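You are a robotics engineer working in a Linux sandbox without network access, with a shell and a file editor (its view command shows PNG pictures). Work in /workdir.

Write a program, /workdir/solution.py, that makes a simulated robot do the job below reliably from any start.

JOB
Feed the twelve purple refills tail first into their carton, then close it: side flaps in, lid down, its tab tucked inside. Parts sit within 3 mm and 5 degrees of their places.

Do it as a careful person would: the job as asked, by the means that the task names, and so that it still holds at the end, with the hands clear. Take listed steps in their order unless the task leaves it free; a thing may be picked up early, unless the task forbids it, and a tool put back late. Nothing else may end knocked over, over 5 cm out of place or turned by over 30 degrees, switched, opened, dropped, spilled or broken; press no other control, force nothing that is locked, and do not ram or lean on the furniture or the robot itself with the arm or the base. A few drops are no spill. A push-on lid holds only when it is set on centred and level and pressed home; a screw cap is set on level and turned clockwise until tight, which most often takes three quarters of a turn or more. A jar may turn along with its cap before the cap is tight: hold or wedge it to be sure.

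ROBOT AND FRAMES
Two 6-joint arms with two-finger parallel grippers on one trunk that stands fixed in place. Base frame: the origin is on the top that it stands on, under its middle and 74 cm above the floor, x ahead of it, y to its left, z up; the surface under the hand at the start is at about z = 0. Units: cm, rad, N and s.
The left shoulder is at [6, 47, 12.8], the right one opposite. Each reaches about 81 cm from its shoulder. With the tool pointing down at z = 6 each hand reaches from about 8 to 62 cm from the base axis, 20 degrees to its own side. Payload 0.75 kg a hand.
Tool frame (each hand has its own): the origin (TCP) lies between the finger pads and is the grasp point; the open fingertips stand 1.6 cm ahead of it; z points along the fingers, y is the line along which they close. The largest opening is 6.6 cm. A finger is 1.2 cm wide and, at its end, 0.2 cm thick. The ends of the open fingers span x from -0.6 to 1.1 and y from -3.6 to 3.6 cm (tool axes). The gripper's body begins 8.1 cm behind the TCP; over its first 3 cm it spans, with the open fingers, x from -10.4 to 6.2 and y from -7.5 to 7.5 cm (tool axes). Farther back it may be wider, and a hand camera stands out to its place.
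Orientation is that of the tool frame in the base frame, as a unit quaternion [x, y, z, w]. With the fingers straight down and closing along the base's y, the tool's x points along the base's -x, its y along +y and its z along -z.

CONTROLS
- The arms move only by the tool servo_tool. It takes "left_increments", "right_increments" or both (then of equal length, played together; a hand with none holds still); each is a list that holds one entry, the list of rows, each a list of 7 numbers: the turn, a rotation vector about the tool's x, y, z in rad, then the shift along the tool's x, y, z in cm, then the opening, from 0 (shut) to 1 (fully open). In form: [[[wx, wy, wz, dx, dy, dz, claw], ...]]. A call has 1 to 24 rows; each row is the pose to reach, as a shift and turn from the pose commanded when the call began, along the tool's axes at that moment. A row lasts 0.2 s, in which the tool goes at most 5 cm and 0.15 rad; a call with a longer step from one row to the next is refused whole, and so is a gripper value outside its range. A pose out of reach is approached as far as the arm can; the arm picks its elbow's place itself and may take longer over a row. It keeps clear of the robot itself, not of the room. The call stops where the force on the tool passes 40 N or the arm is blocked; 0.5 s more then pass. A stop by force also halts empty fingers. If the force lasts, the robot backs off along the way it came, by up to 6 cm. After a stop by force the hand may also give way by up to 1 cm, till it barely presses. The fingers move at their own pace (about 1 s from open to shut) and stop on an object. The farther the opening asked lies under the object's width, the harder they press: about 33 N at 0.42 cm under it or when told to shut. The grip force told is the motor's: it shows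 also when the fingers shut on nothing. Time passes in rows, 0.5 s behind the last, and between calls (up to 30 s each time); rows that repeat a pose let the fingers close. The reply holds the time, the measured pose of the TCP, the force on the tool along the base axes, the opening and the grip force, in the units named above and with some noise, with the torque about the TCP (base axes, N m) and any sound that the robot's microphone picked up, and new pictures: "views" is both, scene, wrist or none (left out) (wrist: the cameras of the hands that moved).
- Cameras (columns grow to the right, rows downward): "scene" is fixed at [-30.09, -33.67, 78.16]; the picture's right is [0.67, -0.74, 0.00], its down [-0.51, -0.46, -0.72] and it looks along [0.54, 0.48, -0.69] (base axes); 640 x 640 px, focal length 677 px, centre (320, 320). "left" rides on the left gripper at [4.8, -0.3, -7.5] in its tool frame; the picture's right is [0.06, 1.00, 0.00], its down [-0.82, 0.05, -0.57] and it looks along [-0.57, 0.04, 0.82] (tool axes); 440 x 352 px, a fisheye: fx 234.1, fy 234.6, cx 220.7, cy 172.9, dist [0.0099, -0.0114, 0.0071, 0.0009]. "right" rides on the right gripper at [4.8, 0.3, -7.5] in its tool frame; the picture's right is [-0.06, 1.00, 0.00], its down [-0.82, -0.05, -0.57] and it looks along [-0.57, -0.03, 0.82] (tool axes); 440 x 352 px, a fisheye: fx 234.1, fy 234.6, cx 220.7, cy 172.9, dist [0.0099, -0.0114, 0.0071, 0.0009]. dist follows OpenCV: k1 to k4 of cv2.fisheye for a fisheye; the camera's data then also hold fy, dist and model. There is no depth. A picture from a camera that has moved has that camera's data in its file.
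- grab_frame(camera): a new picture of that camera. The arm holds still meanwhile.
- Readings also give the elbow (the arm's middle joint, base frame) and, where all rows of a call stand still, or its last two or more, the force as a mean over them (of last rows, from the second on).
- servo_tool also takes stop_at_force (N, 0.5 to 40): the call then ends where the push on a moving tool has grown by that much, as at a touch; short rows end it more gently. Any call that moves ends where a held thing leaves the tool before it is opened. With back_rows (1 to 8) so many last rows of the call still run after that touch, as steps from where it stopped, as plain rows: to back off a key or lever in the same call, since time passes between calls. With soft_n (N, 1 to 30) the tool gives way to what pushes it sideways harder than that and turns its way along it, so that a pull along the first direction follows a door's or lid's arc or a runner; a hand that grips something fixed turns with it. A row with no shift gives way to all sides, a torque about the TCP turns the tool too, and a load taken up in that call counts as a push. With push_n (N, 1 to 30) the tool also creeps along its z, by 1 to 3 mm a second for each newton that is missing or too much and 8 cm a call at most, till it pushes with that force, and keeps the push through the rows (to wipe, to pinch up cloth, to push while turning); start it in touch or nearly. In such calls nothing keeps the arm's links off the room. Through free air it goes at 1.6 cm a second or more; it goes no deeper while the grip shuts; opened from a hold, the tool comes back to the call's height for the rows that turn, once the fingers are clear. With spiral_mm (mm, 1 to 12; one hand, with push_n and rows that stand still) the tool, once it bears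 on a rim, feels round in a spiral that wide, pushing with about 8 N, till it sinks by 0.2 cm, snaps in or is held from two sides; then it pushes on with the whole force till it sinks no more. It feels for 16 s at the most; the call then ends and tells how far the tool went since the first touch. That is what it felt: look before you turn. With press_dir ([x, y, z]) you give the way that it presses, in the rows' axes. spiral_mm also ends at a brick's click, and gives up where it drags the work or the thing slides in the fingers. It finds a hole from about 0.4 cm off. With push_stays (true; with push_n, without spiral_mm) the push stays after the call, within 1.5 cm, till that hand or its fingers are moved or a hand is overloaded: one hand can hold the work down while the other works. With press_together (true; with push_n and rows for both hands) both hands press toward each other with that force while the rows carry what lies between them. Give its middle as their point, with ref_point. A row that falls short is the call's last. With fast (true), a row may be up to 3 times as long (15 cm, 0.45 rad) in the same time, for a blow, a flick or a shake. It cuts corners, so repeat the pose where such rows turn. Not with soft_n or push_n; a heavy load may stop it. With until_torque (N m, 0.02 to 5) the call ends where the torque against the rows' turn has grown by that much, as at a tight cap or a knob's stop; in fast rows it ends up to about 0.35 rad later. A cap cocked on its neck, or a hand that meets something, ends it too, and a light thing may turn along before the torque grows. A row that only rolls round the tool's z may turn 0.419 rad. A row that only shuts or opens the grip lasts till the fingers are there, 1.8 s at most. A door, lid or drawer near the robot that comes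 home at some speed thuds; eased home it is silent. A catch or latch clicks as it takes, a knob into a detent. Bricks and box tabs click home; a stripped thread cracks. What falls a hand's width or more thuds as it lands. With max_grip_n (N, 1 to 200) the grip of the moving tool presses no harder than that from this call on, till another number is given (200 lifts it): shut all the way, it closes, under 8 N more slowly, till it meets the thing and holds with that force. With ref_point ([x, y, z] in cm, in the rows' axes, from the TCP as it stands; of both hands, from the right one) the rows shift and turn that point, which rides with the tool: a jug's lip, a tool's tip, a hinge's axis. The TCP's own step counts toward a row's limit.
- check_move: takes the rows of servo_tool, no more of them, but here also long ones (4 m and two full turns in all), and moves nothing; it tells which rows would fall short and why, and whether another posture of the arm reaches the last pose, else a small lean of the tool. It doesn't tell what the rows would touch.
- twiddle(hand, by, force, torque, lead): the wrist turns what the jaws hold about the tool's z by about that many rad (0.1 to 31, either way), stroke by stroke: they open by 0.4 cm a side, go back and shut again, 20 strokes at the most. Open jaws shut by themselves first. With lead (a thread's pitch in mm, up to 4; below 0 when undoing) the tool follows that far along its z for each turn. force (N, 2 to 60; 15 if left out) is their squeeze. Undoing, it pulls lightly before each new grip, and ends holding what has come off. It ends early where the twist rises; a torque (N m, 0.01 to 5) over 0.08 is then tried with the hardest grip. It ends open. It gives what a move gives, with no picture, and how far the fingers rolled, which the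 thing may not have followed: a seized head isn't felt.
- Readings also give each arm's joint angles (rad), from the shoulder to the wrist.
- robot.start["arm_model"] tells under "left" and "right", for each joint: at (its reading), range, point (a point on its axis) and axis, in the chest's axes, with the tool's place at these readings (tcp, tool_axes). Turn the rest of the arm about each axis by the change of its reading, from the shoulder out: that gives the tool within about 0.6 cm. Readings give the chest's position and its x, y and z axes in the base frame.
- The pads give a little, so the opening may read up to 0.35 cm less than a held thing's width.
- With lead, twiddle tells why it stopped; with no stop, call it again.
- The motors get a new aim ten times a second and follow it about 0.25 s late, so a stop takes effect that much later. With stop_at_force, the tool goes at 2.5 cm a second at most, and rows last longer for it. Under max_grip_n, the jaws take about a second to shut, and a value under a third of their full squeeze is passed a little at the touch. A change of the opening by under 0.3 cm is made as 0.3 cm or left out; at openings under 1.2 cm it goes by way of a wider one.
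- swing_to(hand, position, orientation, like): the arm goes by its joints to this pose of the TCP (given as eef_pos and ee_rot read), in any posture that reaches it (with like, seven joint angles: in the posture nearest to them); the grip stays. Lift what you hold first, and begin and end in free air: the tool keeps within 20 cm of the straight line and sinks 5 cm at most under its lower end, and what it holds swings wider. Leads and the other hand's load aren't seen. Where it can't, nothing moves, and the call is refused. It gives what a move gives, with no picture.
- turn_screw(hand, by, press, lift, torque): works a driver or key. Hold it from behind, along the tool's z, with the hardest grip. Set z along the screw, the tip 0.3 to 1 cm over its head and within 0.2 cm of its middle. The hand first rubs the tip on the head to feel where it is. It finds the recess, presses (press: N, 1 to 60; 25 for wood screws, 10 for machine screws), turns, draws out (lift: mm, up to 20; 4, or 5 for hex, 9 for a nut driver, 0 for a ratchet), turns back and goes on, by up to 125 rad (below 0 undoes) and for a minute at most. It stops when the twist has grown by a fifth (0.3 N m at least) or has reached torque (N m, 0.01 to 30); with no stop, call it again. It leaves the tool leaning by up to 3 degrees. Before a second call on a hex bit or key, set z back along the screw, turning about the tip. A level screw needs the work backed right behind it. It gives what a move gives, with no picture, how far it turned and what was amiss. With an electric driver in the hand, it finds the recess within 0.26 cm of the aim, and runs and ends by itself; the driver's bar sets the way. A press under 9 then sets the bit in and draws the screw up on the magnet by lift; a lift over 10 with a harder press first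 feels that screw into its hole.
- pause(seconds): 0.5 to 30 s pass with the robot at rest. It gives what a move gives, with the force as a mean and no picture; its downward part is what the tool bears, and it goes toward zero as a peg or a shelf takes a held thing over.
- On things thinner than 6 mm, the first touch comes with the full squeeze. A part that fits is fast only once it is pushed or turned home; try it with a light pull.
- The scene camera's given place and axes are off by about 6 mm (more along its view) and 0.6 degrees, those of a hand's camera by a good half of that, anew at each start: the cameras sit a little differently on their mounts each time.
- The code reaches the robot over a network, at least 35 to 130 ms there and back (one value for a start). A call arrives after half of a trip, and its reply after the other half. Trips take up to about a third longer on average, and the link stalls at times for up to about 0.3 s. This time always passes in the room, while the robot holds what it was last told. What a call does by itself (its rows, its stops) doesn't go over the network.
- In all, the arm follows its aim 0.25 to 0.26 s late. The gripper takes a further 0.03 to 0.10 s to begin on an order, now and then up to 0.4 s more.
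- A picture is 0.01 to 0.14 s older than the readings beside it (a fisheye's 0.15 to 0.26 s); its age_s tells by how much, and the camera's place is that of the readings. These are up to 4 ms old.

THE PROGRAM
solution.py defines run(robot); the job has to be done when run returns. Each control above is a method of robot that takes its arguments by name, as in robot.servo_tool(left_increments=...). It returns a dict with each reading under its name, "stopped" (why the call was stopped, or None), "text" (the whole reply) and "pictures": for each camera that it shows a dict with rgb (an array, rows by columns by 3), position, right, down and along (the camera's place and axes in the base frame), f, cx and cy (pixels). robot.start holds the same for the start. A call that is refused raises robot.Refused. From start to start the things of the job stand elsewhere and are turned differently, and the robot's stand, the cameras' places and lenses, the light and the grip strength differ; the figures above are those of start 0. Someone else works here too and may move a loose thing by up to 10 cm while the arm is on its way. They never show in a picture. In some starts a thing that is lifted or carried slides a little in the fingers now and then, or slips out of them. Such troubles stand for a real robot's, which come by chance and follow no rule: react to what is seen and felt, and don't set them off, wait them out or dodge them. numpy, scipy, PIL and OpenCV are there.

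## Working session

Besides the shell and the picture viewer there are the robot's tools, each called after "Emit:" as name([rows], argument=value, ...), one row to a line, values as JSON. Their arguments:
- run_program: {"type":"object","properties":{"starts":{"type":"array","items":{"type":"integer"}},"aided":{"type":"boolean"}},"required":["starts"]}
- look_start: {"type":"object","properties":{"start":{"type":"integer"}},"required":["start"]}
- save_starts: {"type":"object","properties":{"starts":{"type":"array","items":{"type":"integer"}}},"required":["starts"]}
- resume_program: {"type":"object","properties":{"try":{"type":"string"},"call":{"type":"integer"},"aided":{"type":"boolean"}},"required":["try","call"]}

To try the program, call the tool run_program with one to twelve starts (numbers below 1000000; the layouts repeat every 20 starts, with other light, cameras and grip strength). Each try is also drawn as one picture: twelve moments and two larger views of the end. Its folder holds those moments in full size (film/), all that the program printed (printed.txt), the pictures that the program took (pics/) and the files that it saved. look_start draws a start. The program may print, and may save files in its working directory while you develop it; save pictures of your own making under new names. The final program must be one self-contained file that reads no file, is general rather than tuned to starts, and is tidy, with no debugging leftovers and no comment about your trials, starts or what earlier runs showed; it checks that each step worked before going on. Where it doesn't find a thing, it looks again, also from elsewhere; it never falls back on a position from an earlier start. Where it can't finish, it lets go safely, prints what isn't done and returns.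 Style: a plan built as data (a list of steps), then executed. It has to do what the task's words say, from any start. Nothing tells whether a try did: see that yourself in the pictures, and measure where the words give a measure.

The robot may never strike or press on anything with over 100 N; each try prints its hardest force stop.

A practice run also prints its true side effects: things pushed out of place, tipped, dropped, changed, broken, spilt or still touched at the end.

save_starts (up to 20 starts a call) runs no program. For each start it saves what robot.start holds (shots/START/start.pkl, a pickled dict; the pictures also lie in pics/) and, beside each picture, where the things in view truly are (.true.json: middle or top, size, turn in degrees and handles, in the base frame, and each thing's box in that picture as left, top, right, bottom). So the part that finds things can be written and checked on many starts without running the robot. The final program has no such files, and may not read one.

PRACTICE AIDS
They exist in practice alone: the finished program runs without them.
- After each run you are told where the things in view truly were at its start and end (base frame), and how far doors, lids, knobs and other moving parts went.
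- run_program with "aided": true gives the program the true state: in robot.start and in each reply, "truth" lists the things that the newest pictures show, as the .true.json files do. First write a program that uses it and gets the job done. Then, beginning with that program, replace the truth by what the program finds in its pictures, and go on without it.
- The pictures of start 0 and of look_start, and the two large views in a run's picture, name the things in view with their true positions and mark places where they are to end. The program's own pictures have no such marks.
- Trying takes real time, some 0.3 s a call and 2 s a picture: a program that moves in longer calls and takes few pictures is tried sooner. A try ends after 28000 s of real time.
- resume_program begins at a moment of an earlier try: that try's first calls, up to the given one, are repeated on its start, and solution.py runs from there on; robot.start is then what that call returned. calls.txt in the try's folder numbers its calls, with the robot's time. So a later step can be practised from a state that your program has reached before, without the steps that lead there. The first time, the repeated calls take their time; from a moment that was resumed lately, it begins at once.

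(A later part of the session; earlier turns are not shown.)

Emit:
run_program(starts=[2,4,6,9,12,15], aided=true)

```text
start 2: the program ran to its end; ended at 570 s after 483 calls; force stops 0; side effects: none; picture: runs/039_start2/film.png
truly, at the start (base frame, cm): purple ink refill middle [14.8, 14.0, 10.3], turned -180.0 degrees; purple ink refill middle [22.8, 14.0, 10.3], turned -180.0 degrees; purple ink refill middle [14.8, 18.5, 10.3], turned -180.0 degrees; purple ink refill middle [22.8, 18.5, 10.3], turned -180.0 degrees; purple ink refill middle [14.8, 23.0, 10.3], turned -180.0 degrees; purple ink refill middle [22.8, 23.0, 10.3], turned -180.0 degrees; purple ink refill middle [14.8, -13.0, 10.3], turned -180.0 degrees; purple ink refill middle [22.8, -13.0, 10.3], turned -180.0 degrees; purple ink refill middle [14.8, -17.5, 10.3], turned -180.0 degrees; purple ink refill middle [22.8, -17.5, 10.3], turned -180.0 degrees; purple ink refill middle [14.8, -22.0, 10.3], turned -180.0 degrees; purple ink refill middle [22.8, -22.0, 10.3], turned -180.0 degrees; purple ink carton tuck tab middle [23.4, 0.5, 24.1], turned to 12.0 degrees (shut 100.0, open 0.0); purple ink carton lid middle [22.0, 0.5, 21.7], turned to 122.0 degrees (shut 0.0, open 150.0); purple ink carton left flap middle [18.9, 3.6, 21.1], turned to 112.0 degrees (shut 0.0, open 140.0); purple ink carton right flap middle [19.0, -2.7, 21.0], turned to 118.0 degrees (shut 0.0, open 140.0)
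truly, at the end (base frame, cm): purple ink carton right flap middle [18.9, -1.1, 20.2], turned to 1.4 degrees (shut 0.0, open 140.0); purple ink carton lid middle [18.9, 0.6, 20.3], turned to 0.0 degrees (shut 0.0, open 150.0); purple ink carton tuck tab middle [16.7, 0.6, 19.7], turned to 83.0 degrees (shut 100.0, open 0.0); purple ink refill carton middle [18.8, 0.6, 10.7], turned -90.0 degrees; refill packing board middle [18.8, 0.5, 3.5], turned -90.0 degrees; refill carton leaflet middle [45.5, 10.9, 13.3], turned -95.0 degrees
truly, parts that move: purple ink carton tuck tab turns from 100 (shut) to 0 (open) degrees: 12 at the start, 12 to 95.9 on the way, 83 at the end; purple ink carton lid turns from 0 (shut) to 150 (open) degrees: 122 at the start, -0 to 123.2 on the way, 0 at the end; purple ink carton left flap turns from 0 (shut) to 140 (open) degrees: 112 at the start, 1.3 to 112.1 on the way, 1.4 at the end; purple ink carton right flap turns from 0 (shut) to 140 (open) degrees: 118 at the start, 1.3 to 118.1 on the way, 1.4 at the end
[390] (1.9 -1.2|89) (1.0 -1.3|88) (0.5 -1.2|88) (-0.2 -1.3|88) (-0.8 -1.1|88) (-1.5 -1.2|87) (1.7 1.2|88) (1.1 1.0|88) (0.5 1.1|88) (-0.2 1.2|88) (-0.9 1.0|88) (-1.5 1.2|88)
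[483]   end {'carton': ([0.0, 0.1, 10.7], -90.0, 0), 'hinge': [2.1, 0.1, 20.1], 'left flap': 1.4, 'lid': 0.0, 'right flap': 1.4, 'tuck tab': 83.0}

start 4: the program ran to its end; ended at 583 s after 490 calls; force stops 0; side effects: none; picture: runs/039_start4/film.png
truly, at the start (base frame, cm): purple ink refill middle [14.8, 14.0, 10.3], turned 180.0 degrees; purple ink refill middle [22.8, 14.0, 10.3], turned 180.0 degrees; purple ink refill middle [14.8, 18.5, 10.3], turned 180.0 degrees; purple ink refill middle [22.8, 18.5, 10.3], turned 180.0 degrees; purple ink refill middle [14.8, 23.0, 10.3], turned 180.0 degrees; purple ink refill middle [22.8, 23.0, 10.3], turned 180.0 degrees; purple ink refill middle [14.8, -13.0, 10.3], turned 180.0 degrees; purple ink refill middle [22.8, -13.0, 10.3], turned 180.0 degrees; purple ink refill middle [14.8, -17.5, 10.3], turned 180.0 degrees; purple ink refill middle [22.8, -17.5, 10.3], turned 180.0 degrees; purple ink refill middle [14.8, -22.0, 10.3], turned 180.0 degrees; purple ink refill middle [22.8, -22.0, 10.3], turned 180.0 degrees; purple ink carton tuck tab middle [23.4, 0.5, 24.1], turned to 12.0 degrees (shut 100.0, open 0.0); purple ink carton left flap middle [19.0, 3.6, 21.1], turned to 112.0 degrees (shut 0.0, open 140.0); purple ink carton lid middle [22.0, 0.5, 21.7], turned to 122.0 degrees (shut 0.0, open 150.0); purple ink carton right flap middle [19.0, -2.7, 21.0], turned to 118.0 degrees (shut 0.0, open 140.0)
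truly, at the end (base frame, cm): purple ink carton right flap middle [18.9, -1.1, 20.2], turned to 1.4 degrees (shut 0.0, open 140.0); purple ink carton lid middle [18.9, 0.6, 20.3], turned to 0.0 degrees (shut 0.0, open 150.0); purple ink carton tuck tab middle [16.7, 0.6, 19.7], turned to 90.7 degrees (shut 100.0, open 0.0); purple ink refill carton middle [18.8, 0.6, 10.7], turned -90.0 degrees; refill packing board middle [18.8, 0.5, 3.5], turned -90.0 degrees; refill carton leaflet middle [44.9, 9.9, 13.3], turned -85.0 degrees
truly, parts that move: purple ink carton tuck tab turns from 100 (shut) to 0 (open) degrees: 12 at the start, 12 to 100 on the way, 90.7 at the end; purple ink carton left flap turns from 0 (shut) to 140 (open) degrees: 112 at the start, 1.3 to 112 on the way, 1.4 at the end; purple ink carton lid turns from 0 (shut) to 150 (open) degrees: 122 at the start, -0 to 127.7 on the way, 0 at the end; purple ink carton right flap turns from 0 (shut) to 140 (open) degrees: 118 at the start, 1.3 to 118.1 on the way, 1.4 at the end
[392] (1.8 -1.3|88) (1.1 -1.3|87) (0.5 -1.3|87) (-0.2 -1.2|87) (-0.8 -1.3|87) (-1.7 -1.3|87) (1.7 1.1|88) (1.1 1.2|88) (0.4 1.2|87) (-0.2 1.2|87) (-0.9 1.2|87) (-1.6 1.1|87)
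[490]   end {'carton': ([0.0, 0.1, 10.7], -90.0, 0), 'hinge': [2.0, 0.1, 20.1], 'left flap': 1.4, 'lid': 0.0, 'right flap': 1.4, 'tuck tab': 90.7}

start 6: the program ran to its end; ended at 601 s after 501 calls; force stops 0; side effects: none; picture: runs/039_start6/film.png
truly, at the start (base frame, cm): purple ink refill middle [14.8, 19.0, 10.3], turned -180.0 degrees; purple ink refill middle [22.8, 19.0, 10.3], turned -180.0 degrees; purple ink refill middle [14.8, 23.5, 10.3], turned -180.0 degrees; purple ink refill middle [22.8, 23.5, 10.3], turned -180.0 degrees; purple ink refill middle [14.8, 28.0, 10.3], turned -180.0 degrees; purple ink refill middle [22.8, 28.0, 10.3], turned -180.0 degrees; purple ink refill middle [14.8, -8.0, 10.3], turned -180.0 degrees; purple ink refill middle [22.8, -8.0, 10.3], turned -180.0 degrees; purple ink refill middle [14.8, -12.5, 10.3], turned -180.0 degrees; purple ink refill middle [22.8, -12.5, 10.3], turned -180.0 degrees; purple ink refill middle [14.8, -17.0, 10.3], turned -180.0 degrees; purple ink refill middle [22.8, -17.0, 10.3], turned -180.0 degrees; purple ink carton tuck tab middle [23.4, 5.5, 24.1], turned to 12.0 degrees (shut 100.0, open 0.0); purple ink carton lid middle [22.0, 5.5, 21.7], turned to 122.0 degrees (shut 0.0, open 150.0); purple ink carton right flap middle [18.9, 2.3, 21.0], turned to 118.0 degrees (shut 0.0, open 140.0); purple ink carton left flap middle [18.9, 8.6, 21.1], turned to 112.0 degrees (shut 0.0, open 140.0)
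truly, at the end (base frame, cm): purple ink carton right flap middle [18.9, 3.9, 20.2], turned to 1.4 degrees (shut 0.0, open 140.0); purple ink carton lid middle [18.8, 5.6, 20.3], turned to 0.0 degrees (shut 0.0, open 150.0); purple ink carton tuck tab middle [16.6, 5.6, 19.7], turned to 83.0 degrees (shut 100.0, open 0.0); purple ink refill carton middle [18.7, 5.6, 10.7], turned -90.0 degrees; refill packing board middle [18.8, 5.5, 3.5], turned -90.0 degrees; refill carton leaflet middle [47.2, 0.7, 13.3], turned -91.0 degrees
truly, parts that move: purple ink carton tuck tab turns from 100 (shut) to 0 (open) degrees: 12 at the start, 12 to 95 on the way, 83 at the end; purple ink carton lid turns from 0 (shut) to 150 (open) degrees: 122 at the start, -0 to 124.5 on the way, 0 at the end; purple ink carton right flap turns from 0 (shut) to 140 (open) degrees: 118 at the start, 1.4 to 118.1 on the way, 1.4 at the end; purple ink carton left flap turns from 0 (shut) to 140 (open) degrees: 112 at the start, 1.4 to 112.1 on the way, 1.4 at the end
[112] REACH arm can: row 11 (row 11: the arm would meet the robot's body; short by 1.0 cm and 0.0 rad)
[405] (1.8 -1.2|88) (1.0 -1.2|87) (0.4 -1.2|87) (-0.3 -1.1|87) (-0.9 -1.2|87) (-1.9 -1.3|90) (1.6 1.0|88) (1.1 1.3|88) (0.3 1.3|87) (-0.3 1.3|87) (-0.9 1.2|87) (-1.6 1.2|87)
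[501]   end {'carton': ([-0.1, 0.1, 10.7], -90.0, 0), 'hinge': [2.0, 0.1, 20.1], 'left flap': 1.4, 'lid': 0.0, 'right flap': 1.4, 'tuck tab': 83.0}

start 9: the program ran to its end; ended at 586 s after 513 calls; force stops 0; side effects: none; picture: runs/039_start9/film.png
truly, at the start (base frame, cm): purple ink refill middle [14.8, 14.0, 10.3], turned -180.0 degrees; purple ink refill middle [22.8, 14.0, 10.3], turned -180.0 degrees; purple ink refill middle [14.8, 18.5, 10.3], turned -180.0 degrees; purple ink refill middle [22.8, 18.5, 10.3], turned -180.0 degrees; purple ink refill middle [14.8, 23.0, 10.3], turned -180.0 degrees; purple ink refill middle [22.8, 23.0, 10.3], turned -180.0 degrees; purple ink refill middle [14.8, -13.0, 10.3], turned -180.0 degrees; purple ink refill middle [22.8, -13.0, 10.3], turned -180.0 degrees; purple ink refill middle [14.8, -17.5, 10.3], turned -180.0 degrees; purple ink refill middle [22.8, -17.5, 10.3], turned -180.0 degrees; purple ink refill middle [14.8, -22.0, 10.3], turned -180.0 degrees; purple ink refill middle [22.8, -22.0, 10.3], turned -180.0 degrees; purple ink carton tuck tab middle [23.4, 0.5, 24.1], turned to 12.0 degrees (shut 100.0, open 0.0); purple ink carton right flap middle [19.0, -2.7, 21.0], turned to 118.0 degrees (shut 0.0, open 140.0); purple ink carton lid middle [22.0, 0.5, 21.7], turned to 122.0 degrees (shut 0.0, open 150.0); purple ink carton left flap middle [18.9, 3.6, 21.1], turned to 112.0 degrees (shut 0.0, open 140.0)
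truly, at the end (base frame, cm): purple ink refill middle [17.5, -0.7, 10.5], turned -177.0 degrees; purple ink refill middle [18.2, 1.7, 10.5], turned 171.0 degrees; purple ink refill middle [17.7, 1.8, 10.5], turned -179.0 degrees; purple ink carton right flap middle [19.0, -1.1, 20.3], turned to 9.3 degrees (shut 0.0, open 140.0); purple ink carton tuck tab middle [17.2, 0.5, 23.1], turned to 12.7 degrees (shut 100.0, open 0.0); purple ink carton lid middle [19.5, 0.5, 21.5], turned to 38.7 degrees (shut 0.0, open 150.0); purple ink carton left flap middle [19.0, 2.2, 20.3], turned to 9.3 degrees (shut 0.0, open 140.0); purple ink refill carton middle [18.9, 0.5, 10.7], turned -90.0 degrees; refill packing board middle [18.8, 0.5, 3.5], turned -90.0 degrees; refill carton leaflet middle [48.3, -6.7, 13.3], turned -87.0 degrees
truly, parts that move: purple ink carton tuck tab turns from 100 (shut) to 0 (open) degrees: 12 at the start, 12 to 12.7 on the way, 12.7 at the end; purple ink carton right flap turns from 0 (shut) to 140 (open) degrees: 118 at the start, 1.4 to 118.1 on the way, 9.3 at the end; purple ink carton lid turns from 0 (shut) to 150 (open) degrees: 122 at the start, -0 to 123.2 on the way, 38.7 at the end; purple ink carton left flap turns from 0 (shut) to 140 (open) degrees: 112 at the start, 1.4 to 112.1 on the way, 9.3 at the end
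[413] (1.8 -1.3|88) (1.1 -1.3|87) (0.5 -1.3|87) (-0.2 -1.3|87) (-0.9 -1.3|87) (-1.5 -1.2|86) (1.6 1.2|88) (1.1 1.2|88) (0.4 1.2|87) (-0.1 1.2|87) (-0.7 1.1|87) (-1.3 1.2|86)
[513]   end {'carton': ([0.1, 0.0, 10.7], -90.0, 0), 'hinge': [2.1, 0.0, 20.1], 'left flap': 9.3, 'lid': 38.7, 'right flap': 9.3, 'tuck tab': 12.7}

start 12: the program ran to its end; ended at 644 s after 535 calls; force stops 0; side effects: none; picture: runs/039_start12/film.png
truly, at the start (base frame, cm): purple ink refill middle [14.8, 9.0, 10.3], turned -180.0 degrees; purple ink refill middle [22.8, 9.0, 10.3], turned -180.0 degrees; purple ink refill middle [14.8, 13.5, 10.3], turned -180.0 degrees; purple ink refill middle [22.8, 13.5, 10.3], turned -180.0 degrees; purple ink refill middle [14.8, 18.0, 10.3], turned -180.0 degrees; purple ink refill middle [22.8, 18.0, 10.3], turned -180.0 degrees; purple ink refill middle [14.8, -18.0, 10.3], turned -180.0 degrees; purple ink refill middle [22.8, -18.0, 10.3], turned -180.0 degrees; purple ink refill middle [14.8, -22.5, 10.3], turned -180.0 degrees; purple ink refill middle [22.8, -22.5, 10.3], turned -180.0 degrees; purple ink refill middle [14.8, -27.0, 10.3], turned -180.0 degrees; purple ink refill middle [22.8, -27.0, 10.3], turned -180.0 degrees; purple ink carton tuck tab middle [23.4, -4.5, 24.1], turned to 12.0 degrees (shut 100.0, open 0.0); purple ink carton lid middle [22.1, -4.5, 21.7], turned to 122.0 degrees (shut 0.0, open 150.0); purple ink carton left flap middle [19.0, -1.4, 21.1], turned to 112.0 degrees (shut 0.0, open 140.0); purple ink carton right flap middle [19.0, -7.7, 21.0], turned to 118.0 degrees (shut 0.0, open 140.0)
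truly, at the end (base frame, cm): purple ink refill middle [18.1, -5.8, 10.5], turned 178.0 degrees; purple ink refill middle [17.4, -5.8, 10.5], turned -177.0 degrees; purple ink refill middle [17.5, -3.4, 10.5], turned -172.0 degrees; purple ink carton right flap middle [19.0, -6.2, 20.3], turned to 9.3 degrees (shut 0.0, open 140.0); purple ink carton tuck tab middle [17.2, -4.5, 23.0], turned to 29.7 degrees (shut 100.0, open 0.0); purple ink carton lid middle [19.5, -4.5, 21.5], turned to 38.6 degrees (shut 0.0, open 150.0); purple ink carton left flap middle [19.0, -2.9, 20.3], turned to 9.3 degrees (shut 0.0, open 140.0); purple ink refill carton middle [18.9, -4.5, 10.7], turned -90.0 degrees; refill packing board middle [18.8, -4.5, 3.5], turned -90.0 degrees; refill carton leaflet middle [42.3, -17.2, 13.3], turned -96.0 degrees
truly, parts that move: purple ink carton tuck tab turns from 100 (shut) to 0 (open) degrees: 12 at the start, 12 to 30.5 on the way, 29.7 at the end; purple ink carton lid turns from 0 (shut) to 150 (open) degrees: 122 at the start, -0 to 123.8 on the way, 38.6 at the end; purple ink carton left flap turns from 0 (shut) to 140 (open) degrees: 112 at the start, 1.4 to 112.1 on the way, 9.3 at the end; purple ink carton right flap turns from 0 (shut) to 140 (open) degrees: 118 at the start, 1.4 to 118.1 on the way, 9.3 at the end
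[437] (1.8 -1.3|88) (1.1 -1.3|87) (0.5 -1.2|87) (-0.2 -1.1|87) (-0.9 -1.3|87) (-1.5 -1.3|86) (1.6 1.2|88) (1.0 1.2|88) (0.4 1.2|87) (-0.2 1.2|87) (-0.9 1.2|86) (-1.5 1.1|87)
[535]   end {'carton': ([0.1, 0.0, 10.7], -90.0, 0), 'hinge': [2.1, 0.0, 20.1], 'left flap': 9.3, 'lid': 38.6, 'right flap': 9.3, 'tuck tab': 29.7}

start 15: the program ran to its end; ended at 561 s after 489 calls; force stops 0; side effects: none; picture: runs/039_start15/film.png
truly, at the start (base frame, cm): purple ink refill middle [14.8, 14.0, 10.3], turned 180.0 degrees; purple ink refill middle [22.8, 14.0, 10.3], turned 180.0 degrees; purple ink refill middle [14.8, 18.5, 10.3], turned 180.0 degrees; purple ink refill middle [22.8, 18.5, 10.3], turned 180.0 degrees; purple ink refill middle [14.8, 23.0, 10.3], turned 180.0 degrees; purple ink refill middle [22.8, 23.0, 10.3], turned 180.0 degrees; purple ink refill middle [14.8, -13.0, 10.3], turned 180.0 degrees; purple ink refill middle [22.8, -13.0, 10.3], turned 180.0 degrees; purple ink refill middle [14.8, -17.5, 10.3], turned 180.0 degrees; purple ink refill middle [22.8, -17.5, 10.3], turned 180.0 degrees; purple ink refill middle [14.8, -22.0, 10.3], turned 180.0 degrees; purple ink refill middle [22.8, -22.0, 10.3], turned 180.0 degrees; purple ink carton tuck tab middle [23.4, 0.5, 24.1], turned to 12.0 degrees (shut 100.0, open 0.0); purple ink carton right flap middle [19.0, -2.7, 21.0], turned to 118.0 degrees (shut 0.0, open 140.0); purple ink carton lid middle [22.0, 0.5, 21.7], turned to 122.0 degrees (shut 0.0, open 150.0); purple ink carton left flap middle [19.0, 3.6, 21.1], turned to 112.0 degrees (shut 0.0, open 140.0)
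truly, at the end (base frame, cm): purple ink refill middle [17.4, -0.8, 10.5], turned -178.0 degrees; purple ink refill middle [18.2, 1.6, 10.5], turned 169.0 degrees; purple ink refill middle [17.6, 1.7, 10.5], turned -177.0 degrees; purple ink carton right flap middle [19.0, -1.2, 20.3], turned to 9.2 degrees (shut 0.0, open 140.0); purple ink carton tuck tab middle [17.2, 0.4, 23.1], turned to 15.7 degrees (shut 100.0, open 0.0); purple ink carton lid middle [19.5, 0.4, 21.5], turned to 38.3 degrees (shut 0.0, open 150.0); purple ink carton left flap middle [19.0, 2.1, 20.3], turned to 9.2 degrees (shut 0.0, open 140.0); purple ink refill carton middle [18.9, 0.4, 10.7], turned -90.0 degrees; refill packing board middle [18.8, 0.5, 3.5], turned -90.0 degrees; refill carton leaflet middle [48.6, -3.5, 13.3], turned -84.0 degrees
truly, parts that move: purple ink carton tuck tab turns from 100 (shut) to 0 (open) degrees: 12 at the start, 12 to 15.7 on the way, 15.7 at the end; purple ink carton right flap turns from 0 (shut) to 140 (open) degrees: 118 at the start, 1.4 to 118.1 on the way, 9.2 at the end; purple ink carton lid turns from 0 (shut) to 150 (open) degrees: 122 at the start, -0 to 123.1 on the way, 38.3 at the end; purple ink carton left flap turns from 0 (shut) to 140 (open) degrees: 112 at the start, 1.4 to 112.1 on the way, 9.2 at the end
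[398] (1.8 -1.3|88) (1.1 -1.2|87) (0.5 -1.3|87) (-0.3 -1.3|87) (-0.9 -1.3|87) (-1.6 -1.3|87) (1.6 1.2|88) (1.1 1.2|88) (0.4 1.0|87) (-0.1 1.2|87) (-0.8 1.1|87) (-1.4 1.2|87)
[489]   end {'carton': ([0.1, -0.1, 10.7], -90.0, 0), 'hinge': [2.1, -0.1, 20.1], 'left flap': 9.2, 'lid': 38.3, 'right flap': 9.2, 'tuck tab': 15.7}
```

```bash
cd /workdir; ls; ls src; ls runs | tail -20; cat mk.sh st.sh; wc -l src/*.py
```

```text
__pycache__
ba.pkl
ba.py
dev
dump.py
ik.py
lib.py
mk.sh
mont.py
ob2.py
obs.py
ov.py
pics
runs
shots
show.py
solution.py
src
src_old1
st.sh
start0
t1.py
t10.py
t11.py
t12.py
t13.py
t14.py
t15.py
t16.py
t17.py
t18.py
t19.py
t2.py
t20.py
t21.py
t22.py
t23.py
t24.py
t25.py
t26.py
t3.py
t4.py
t5.py
t6.py
t7.py
t8.py
t9.py
v
a_geo.py
b_board.py
c_arm.py
closure_ok.txt
e10.py
e11.py
e12.py
e13.py
e14.py
e15.py
e16.py
e17.py
e18.py
e19.py
e20.py
e21.py
e22.py
e23.py
e24.py
e25.py
e26.py
e27.py
e28.py
e5.py
e7.py
e8.py
e9.py
s_state.py
y_close.py
z_dbg.py
028_start0
029_start0
030_start0
031_start0
031_start7
032_start1
032_start7
032_start8
033_start1
034_start1
035_start1
036_start1
037_start1
038_start1
039_start12
039_start15
039_start2
039_start4
039_start6
039_start9
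#!/bin/sh
cd /workdir/src; cat "$@" > ../solution.py
#!/bin/sh
# st.sh run call -> src/s_state.py
sed 's/^STATE [0-9]* /S=/' /workdir/runs/$1/state_$2.txt > /workdir/src/s_state.py
   124 src/a_geo.py
   140 src/b_board.py
   263 src/c_arm.py
    54 src/e10.py
    17 src/e11.py
    42 src/e12.py
    19 src/e13.py
    58 src/e14.py
    59 src/e15.py
     9 src/e16.py
    17 src/e17.py
    18 src/e18.py
    12 src/e19.py
    16 src/e20.py
    15 src/e21.py
    19 src/e22.py
    58 src/e23.py
    85 src/e24.py
    23 src/e25.py
    22 src/e26.py
    13 src/e27.py
    79 src/e28.py
    45 src/e5.py
    29 src/e7.py
    34 src/e8.py
    19 src/e9.py
     1 src/s_state.py
    34 src/y_close.py
    69 src/z_dbg.py
  1393 total
```

```bash
cd /workdir; cat src/a_geo.py src/c_arm.py
```

```text
"""Feeds twelve refills into their carton and closes it.

All poses are given in the frame of the work board: its origin is on the table under the carton,
x points to the lid's hinge, y along the racks, z up. Lengths are in cm.
"""
import copy

import cv2
import numpy as np
from scipy.linalg import block_diag
from scipy.ndimage import map_coordinates
from scipy.spatial.distance import cdist
from scipy.spatial.transform import Rotation

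# ---------------------------------------------------------------- geometry


def unit(v):
    return np.asarray(v, float) / np.linalg.norm(v)


def turn(rotvec):
    return cv2.Rodrigues(np.asarray(rotvec, float))[0]


def turn_of(R):
    return Rotation.from_matrix(R).as_rotvec()


def axes(z, x):
    z = unit(z)
    x = unit(np.asarray(x, float) - z * np.dot(x, z))
    return np.stack([x, np.cross(z, x), z], 1)


class Camera:
    """A pinhole or fisheye camera at position p with axes R (right, down, along)."""

    def __init__(self, picture):
        self.rgb = picture["rgb"]
        self.p = np.array(picture["position"], float)
        self.R = axes(picture["along"], picture["right"])
        self.f = np.array([picture["f"], picture.get("fy", picture["f"])], float)
        self.c = np.array([picture["cx"], picture["cy"]], float)
        self.k = np.array(picture["dist"], float) if picture.get("model") == "fisheye" else None

    def at(self, p, R):
        other = copy.copy(self)
        other.p, other.R = p, R
        return other

    def nudged(self, step):
        return self.at(self.p + step[:3], turn(step[3:]) @ self.R)

    def _bulge(self, angle):
        return np.polyval([*self.k[::-1], 1], angle * angle)

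    def project(self, points):
        q = (np.asarray(points, float) - self.p) @ self.R
        if self.k is None:
            return q[..., :2] / q[..., 2:] * self.f + self.c
        r = np.linalg.norm(q[..., :2], axis=-1, keepdims=True) + 1e-12
        angle = np.arctan2(r, q[..., 2:])
        return q[..., :2] / r * angle * self._bulge(angle) * self.f + self.c

    def rays(self, pixels):
        m = (np.asarray(pixels, float) - self.c) / self.f
        if self.k is None:
            d = np.concatenate([m, np.ones_like(m[..., :1])], -1)
        else:
            r = np.linalg.norm(m, axis=-1, keepdims=True) + 1e-12
            angle = r
            for _ in range(5):
                angle = r / self._bulge(angle)
            d = np.concatenate([m / r * np.sin(angle), np.cos(angle)], -1)
        return d @ self.R.T / np.linalg.norm(d, axis=-1, keepdims=True)

    def normals(self, points, tangents):
        """Pixels of points on edges, the edges' normals there, and their pixels per cm."""
        uv = self.project(points)
        t = (self.project(points + 0.02 * tangents) - uv) / 0.02
        scale = np.linalg.norm(t, axis=1) + 1e-9
        return uv, np.stack([-t[:, 1], t[:, 0]], 1) / scale[:, None], scale

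    def slopes(self, points, normals):
        """How far points move along their normals in the picture as the camera is nudged."""
        uv = self.project(points)
        return np.stack([((self.nudged(e * 1e-4).project(points) - uv) * normals).sum(1) / 1e-4
                         for e in np.eye(6)], 1)


def sample(image, uv):
    return map_coordinates(image, [uv[..., 1], uv[..., 0]], order=1, mode="nearest")


def blurred(image, sigma=0.7):
    return cv2.GaussianBlur(image.astype(np.float32), (0, 0), sigma)


def warmth(rgb):
    """Red less blue: high on wood, low on the mat."""
    image = blurred(rgb)
    return image[..., 0] - image[..., 2]


def steepest_rise(image, uv, normals, reach):
    """Offset along each normal of the steepest rise of the image, and its height."""
    s = np.arange(-reach - 1, reach + 1.01, 0.5)
    profile = sample(image, uv[:, None] + s[None, :, None] * normals[:, None])
    rise, s = profile[:, 4:] - profile[:, :-4], s[2:-2]
    j = np.clip((rise * (1 - 0.3 * (s / reach) ** 2)).argmax(1), 1, len(s) - 2)
    a, b, c = (rise[np.arange(len(j)), j + i] for i in (-1, 0, 1))
    return s[j] + 0.5 * np.clip(0.5 * (a - c) / np.minimum(a - 2 * b + c, -1e-6), -1, 1), b


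def robust_step(slopes, offsets, scale, stiffness, strain):
    """The step that explains the offsets, outliers aside, against a prior already off by strain."""
    step = np.zeros(slopes.shape[1])
    for _ in range(8):
        w = 1 / (1 + ((offsets - slopes @ step) / scale) ** 2)
        step = np.linalg.solve(slopes.T @ (slopes * w[:, None]) + stiffness,
                               slopes.T @ (w * offsets) - stiffness @ strain)
    return step, offsets - slopes @ step


# ---------------------------------------------------------------- the arms

OPENING = 6.6
# A finger's outline as its hand's camera sees it, wide open, in the tool frame.
FINGER = np.array([[1.852, 5.299, -3.171], [0.858, 3.332, 1.637], [-0.105, 3.286, 1.532], [-2.067, 3.772, -4.5]])
TIP = np.array([-0.1, 0, 1.55])            # the lowest corner of the shut fingers
POSTURE = [0.8, -0.4, 0, 2.0, 0.5, 0.9, 2.3]
DEAD_BAND = np.array([4, 8, 5.5, 3.5, 3.5, 3.5]) * 1e-3   # rad that a joint trails its aim by friction


class Trouble(Exception):
    """A step could not be done."""


def camera_mount(picture, p, R):
    """A hand camera's true pose in its tool frame, from the outline of the open fingers."""
    given = Camera(picture)
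    given = given.at(R.T @ (given.p - p), R.T @ given.R)
    image = np.sqrt(blurred(given.rgb).mean(2))
    points, tangents = [], []
    for side in (1, -1):
        corners = FINGER * [1, side, 1]
        for i, (first, last, count) in enumerate([(0.05, 0.92, 14), (0.25, 0.75, 5), (0.04, 0.95, 24)]):
            edge = corners[i + 1] - corners[i]
            points += [corners[i] + t * edge for t in np.linspace(first, last, count)]
            tangents += [side * unit(edge)] * count
    points, tangents = np.array(points), np.array(tangents)
    stiffness = np.diag(1 / np.array([0.9, 0.9, 1.2, 0.0105, 0.0105, 0.0105]) ** 2)
    strain = np.zeros(6)
    for reach in (20, 12, 6, 3, 2):
        camera = given.nudged(strain)
        uv, n, _ = camera.normals(points, tangents)
        offset, rise = steepest_rise(image, uv, n, reach)
        good = rise > 0.3 * np.median(rise)
        strain = strain + robust_step(camera.slopes(points[good], n[good]), offset[good],
                                      max(0.5, reach / 5), stiffness, strain)[0]
    return given.nudged(strain)


def past_fingers(mount, width):
    """1 where a hand's camera sees past its own fingers, else 0."""
    height, breadth = mount.rgb.shape[:2]
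    free = np.ones((height, breadth), np.uint8)
    for side, far in ((1, breadth + 50), (-1, -50)):
        a, b, c, d = (FINGER - [0, (OPENING - width) / 2, 0]) * [1, side, 1]
        uv = mount.project([a, (a + b) / 2, b, c, d, d + 0.45 * (d - c)])
        corners = np.vstack([[far, uv[0, 1] - 12], uv[0] - [0, 10], uv[1:],
                             [uv[-1, 0], height + 50], [far, height + 50]])
        cv2.fillPoly(free, [np.round(corners).astype(np.int32)], 0)
    return cv2.erode(free, np.ones((9, 9), np.uint8)).astype(np.float32)


class Offsets:
    """How far a hand truly is from its readings (a shift and a turn, base frame).

    This is a smooth function of the hand's pose, learnt from all its pictures as a Gaussian
    process. The board may drift meanwhile; its age counts how far it may have done so.
    """

    SPREAD = np.diag(np.array([1.2, 1.2, 1.2, 0.05, 0.05, 0.05]) ** 2)
    DRIFT = np.diag(np.array([0.01, 0.01, 0, 0, 0, 0.0002]) ** 2)

    def __init__(self):
        self.seen, self.firmness, self.pull = np.zeros((0, 13)), [], []
        self.weights, self.gain = np.zeros(0), np.zeros((0, 0))

    @staticmethod
    def key(p, R, age):
        return np.r_[p / 40, R.ravel() / 1.8, age][None]

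    def kernel(self, a, b):
        d = cdist(a[:, :12], b[:, :12])
        smooth = 1 + np.exp(-d * d / 2) + 0.003 * np.exp(-3 * d)
        return np.kron(smooth, self.SPREAD) + np.kron(np.minimum.outer(a[:, 12], b[:, 12]), self.DRIFT)

    def mean(self, key):
        return self.kernel(key, self.seen) @ self.weights

    def doubt(self, key):
        k = self.kernel(key, self.seen)
        return self.kernel(key, key) - k @ self.gain @ k.T

    def learn(self, key, offset, firmness):
        """Takes in the offset that a picture gave when weighed against what was known."""
        self.pull.append(firmness @ offset + np.linalg.solve(self.doubt(key), offset - self.mean(key)))
        self.firmness.append(firmness)
        self.seen = np.vstack([self.seen, key])
        firm = block_diag(*self.firmness)
        inverse = np.linalg.inv(np.eye(len(firm)) + firm @ self.kernel(self.seen, self.seen))
        self.weights, self.gain = inverse @ np.concatenate(self.pull), inverse @ firm


class Arm:
    """One arm, steered in the board's frame. Its camera tells how far the readings are off."""

    def __init__(self, cell, name):
        self.cell, self.robot, self.name = cell, cell.robot, name
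        self.side = 1 if name == "left" else -1
        self.model = {key: np.array(value) for key, value in self.robot.start["arm_model"][name].items()}
        self.aim = self.reading()
        self.claw = min(1.0, self.width() / OPENING)
        self.slack = np.zeros(6)
        self.mount = None
        self.offsets = Offsets()

    def reading(self):
        state = self.cell.state
        return (np.array(state[self.name + "_eef_pos"], float),
                Rotation.from_quat(state[self.name + "_ee_rot"]).as_matrix())

    def width(self):
        return self.cell.state[self.name + "_grip_width"]

    def joints(self):
        return np.array(self.cell.state[self.name + "_joint angles"], float)

    def pose(self):
        """Where the tool truly is on the board."""
        p, R = self.reading()
        offset = self.offsets.mean(Offsets.key(p, R, self.cell.age))
        return self.cell.axes.T @ (p + offset[:3] - self.cell.origin), self.cell.axes.T @ turn(offset[3:]) @ R

    def as_read(self, p, R):
        """What the readings are where the tool truly is at this pose on the board."""
        true = read = self.cell.origin + self.cell.axes @ p, self.cell.axes @ R
        for _ in range(3):
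            offset = self.offsets.mean(Offsets.key(*read, self.cell.age))
            read = true[0] - offset[:3], turn(-offset[3:]) @ true[1]
        return read

    def tilted(self, tilt, roll=0.0):
        """Fingers closing along x, leaning by tilt toward this arm, their ends swung to +x by roll."""
        s, c = np.sin(np.radians(tilt)), np.cos(np.radians(tilt))
        return turn([0, -np.radians(roll), 0]) @ axes([0, -self.side * s, -c], [0, -self.side * c, s])

    def jacobian(self, joints):
        model, R, t, lines = self.model, np.eye(3), np.zeros(3), []
        for axis, point, angle in zip(model["axis"], model["point"], joints - model["at"]):
            lines.append((R @ axis, R @ point + t))
            step = turn(axis * angle)
            t, R = t + R @ (point - step @ point), R @ step
        tcp = R @ model["tcp"] + t
        return np.array([np.r_[np.cross(a, tcp - o), a] for a, o in lines if a.any()]).T

    def rows(self, way, speed, start=None):
        """Aims that lead the tool along the way, each joint's friction allowed for.

        The way begins where the tool is, or at start, where it would be if nothing held it back.
        """
        joints = self.joints()
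        driven = self.model["axis"].any(1)
        p, R = self.reading() if start is None else self.as_read(*start)
        lead, lead_turn, slack = self.aim[0] - p, self.aim[1] @ R.T, self.slack
        for goal, goal_R in (self.as_read(np.asarray(q, float), Q) for q, Q in way):
            step = np.r_[goal - p, turn_of(goal_R @ R.T)]
            count = int(max(np.linalg.norm(step[:3]) / speed, np.linalg.norm(step[3:]) / 0.1)) + 1
            for _ in range(count):
                p, R = p + step[:3] / count, turn(step[3:] / count) @ R
                J = self.jacobian(joints)
                change = np.linalg.lstsq(J, step / count, rcond=1e-4)[0]
                joints[driven] += change
                slack = np.where(abs(change) * count > 0.001, DEAD_BAND * np.sign(change), slack)
                extra = J @ (slack - self.slack)
                yield p + lead + extra[:3], turn(extra[3:]) @ lead_turn @ R, slack

    def play(self, aims, **options):
        """Sends the aims; False where the robot stopped short."""
        for i in range(0, len(aims), 24):
            p0, R0 = self.aim
            part = aims[i:i + 24]
            rows = [[*map(float, turn_of(R0.T @ R)), *map(float, R0.T @ (p - p0)), float(self.claw)]
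                    for p, R, _ in part]
            reply = self.cell.call("servo_tool", **{self.name + "_increments": [rows]}, **options)
            self.aim, self.slack = part[-1][:2], part[-1][2]
            if reply["stopped"]:
                self.aim = self.reading()
                return False
        return True

    def move(self, *way, speed=2.5, claw=None, **options):
        """Goes through the poses (position, axes) at speed cm a row."""
        if claw is not None:
            self.claw = claw
        aims = list(self.rows(way, speed))
        return self.play(aims + aims[-1:], **options)

    def settle(self, p, R, within=0.1, tries=3, speed=1.5):
        for _ in range(tries):
            now, now_R = self.pose()
            if np.linalg.norm(now - p) < within and np.linalg.norm(turn_of(R @ now_R.T)) < within / 15:
                break
            self.move((p, R), speed=speed)

    def creep(self, point, goal):
        """Edges a point of the tool frame to an x and y by shoulder and elbow, which slip least."""
        for _ in range(16):
            p, R = self.pose()
            gap = goal - (p + R @ point)[:2]
            if abs(gap).max() < 0.07:
                break
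            J = self.jacobian(self.joints())[:, [0, 2]]
            motion = self.cell.axes.T @ (J[:3] + np.cross(J[3:].T, self.reading()[1] @ point).T)
            change = np.linalg.solve(motion[:2], gap)
            change = np.where(abs(change) > 0.001, np.clip(change, -0.003, 0.003), 0)
            slack = self.slack.copy()
            slack[[0, 2]] = np.where(change, DEAD_BAND[[0, 2]] * np.sign(change), slack[[0, 2]])
            step = J @ (change + 0.3 * (slack - self.slack)[[0, 2]])
            self.play([(self.aim[0] + step[:3], turn(step[3:]) @ self.aim[1], slack)] * 2)

    def grip(self, claw, rows=4, **options):
        self.claw = claw
        return self.play([(*self.aim, self.slack)] * rows, **options)

    def swing(self, p, R):
        p, R = self.as_read(np.asarray(p, float), R)
        self.cell.call("swing_to", hand=self.name, position=p.tolist(), like=POSTURE,
                       orientation=Rotation.from_matrix(R).as_quat().tolist())
        self.aim, self.slack = (p, R), np.zeros(6)

    def camera(self):
        """A new picture, placed on the board by the readings."""
        p, R = self.pose()
        return Camera(self.cell.picture(self.name)).at(p + R @ self.mount.p, R @ self.mount.R)

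    def locate(self):
        """Corrects the readings by a picture of the board; returns the camera, or None."""
        cell, guess = self.cell, self.camera()
        p, R = self.reading()
        key, free = Offsets.key(p, R, cell.age), past_fingers(self.mount, self.width())
        to_nudge = np.kron(np.eye(2), cell.axes.T)
        to_nudge[:3, 3:] = cell.axes.T @ np.cross(np.eye(3), R @ self.mount.p).T
        doubt = to_nudge @ self.offsets.doubt(key) @ to_nudge.T
        span = min(9, int(np.degrees(3 * np.sqrt(doubt.diagonal()[3:].max()))))
        start = aim(guess, cell.slots, free, span) if span > 1 else guess
        camera, match, firmness = fit_board(start, cell.slots, free, guess, EDGE_NOISE ** 2 * np.linalg.inv(doubt))
        self.match = match
        if match < 0.6:
            return None
        true_R = cell.axes @ camera.R @ self.mount.R.T
        offset = np.r_[cell.origin + cell.axes @ camera.p - true_R @ self.mount.p - p, turn_of(true_R @ R.T)]
        self.offsets.learn(key, offset, to_nudge.T @ firmness @ to_nudge / EDGE_NOISE ** 2)
        cell.age += 1
        return camera


class Cell:
    """The robot, its newest readings and what is known of the board."""

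    def __init__(self, robot):
        self.robot, self.state = robot, dict(robot.start)
        self.origin, self.axes = np.zeros(3), np.eye(3)
        self.slots, self.age = list(SLOTS), 0
        self.arms = {name: Arm(self, name) for name in ("left", "right")}

    def call(self, control, **arguments):
        reply = getattr(self.robot, control)(**arguments)
        self.state.update(reply)
        return reply

    def picture(self, camera):
        return self.call("grab_frame", camera=camera)["pictures"][camera]
```

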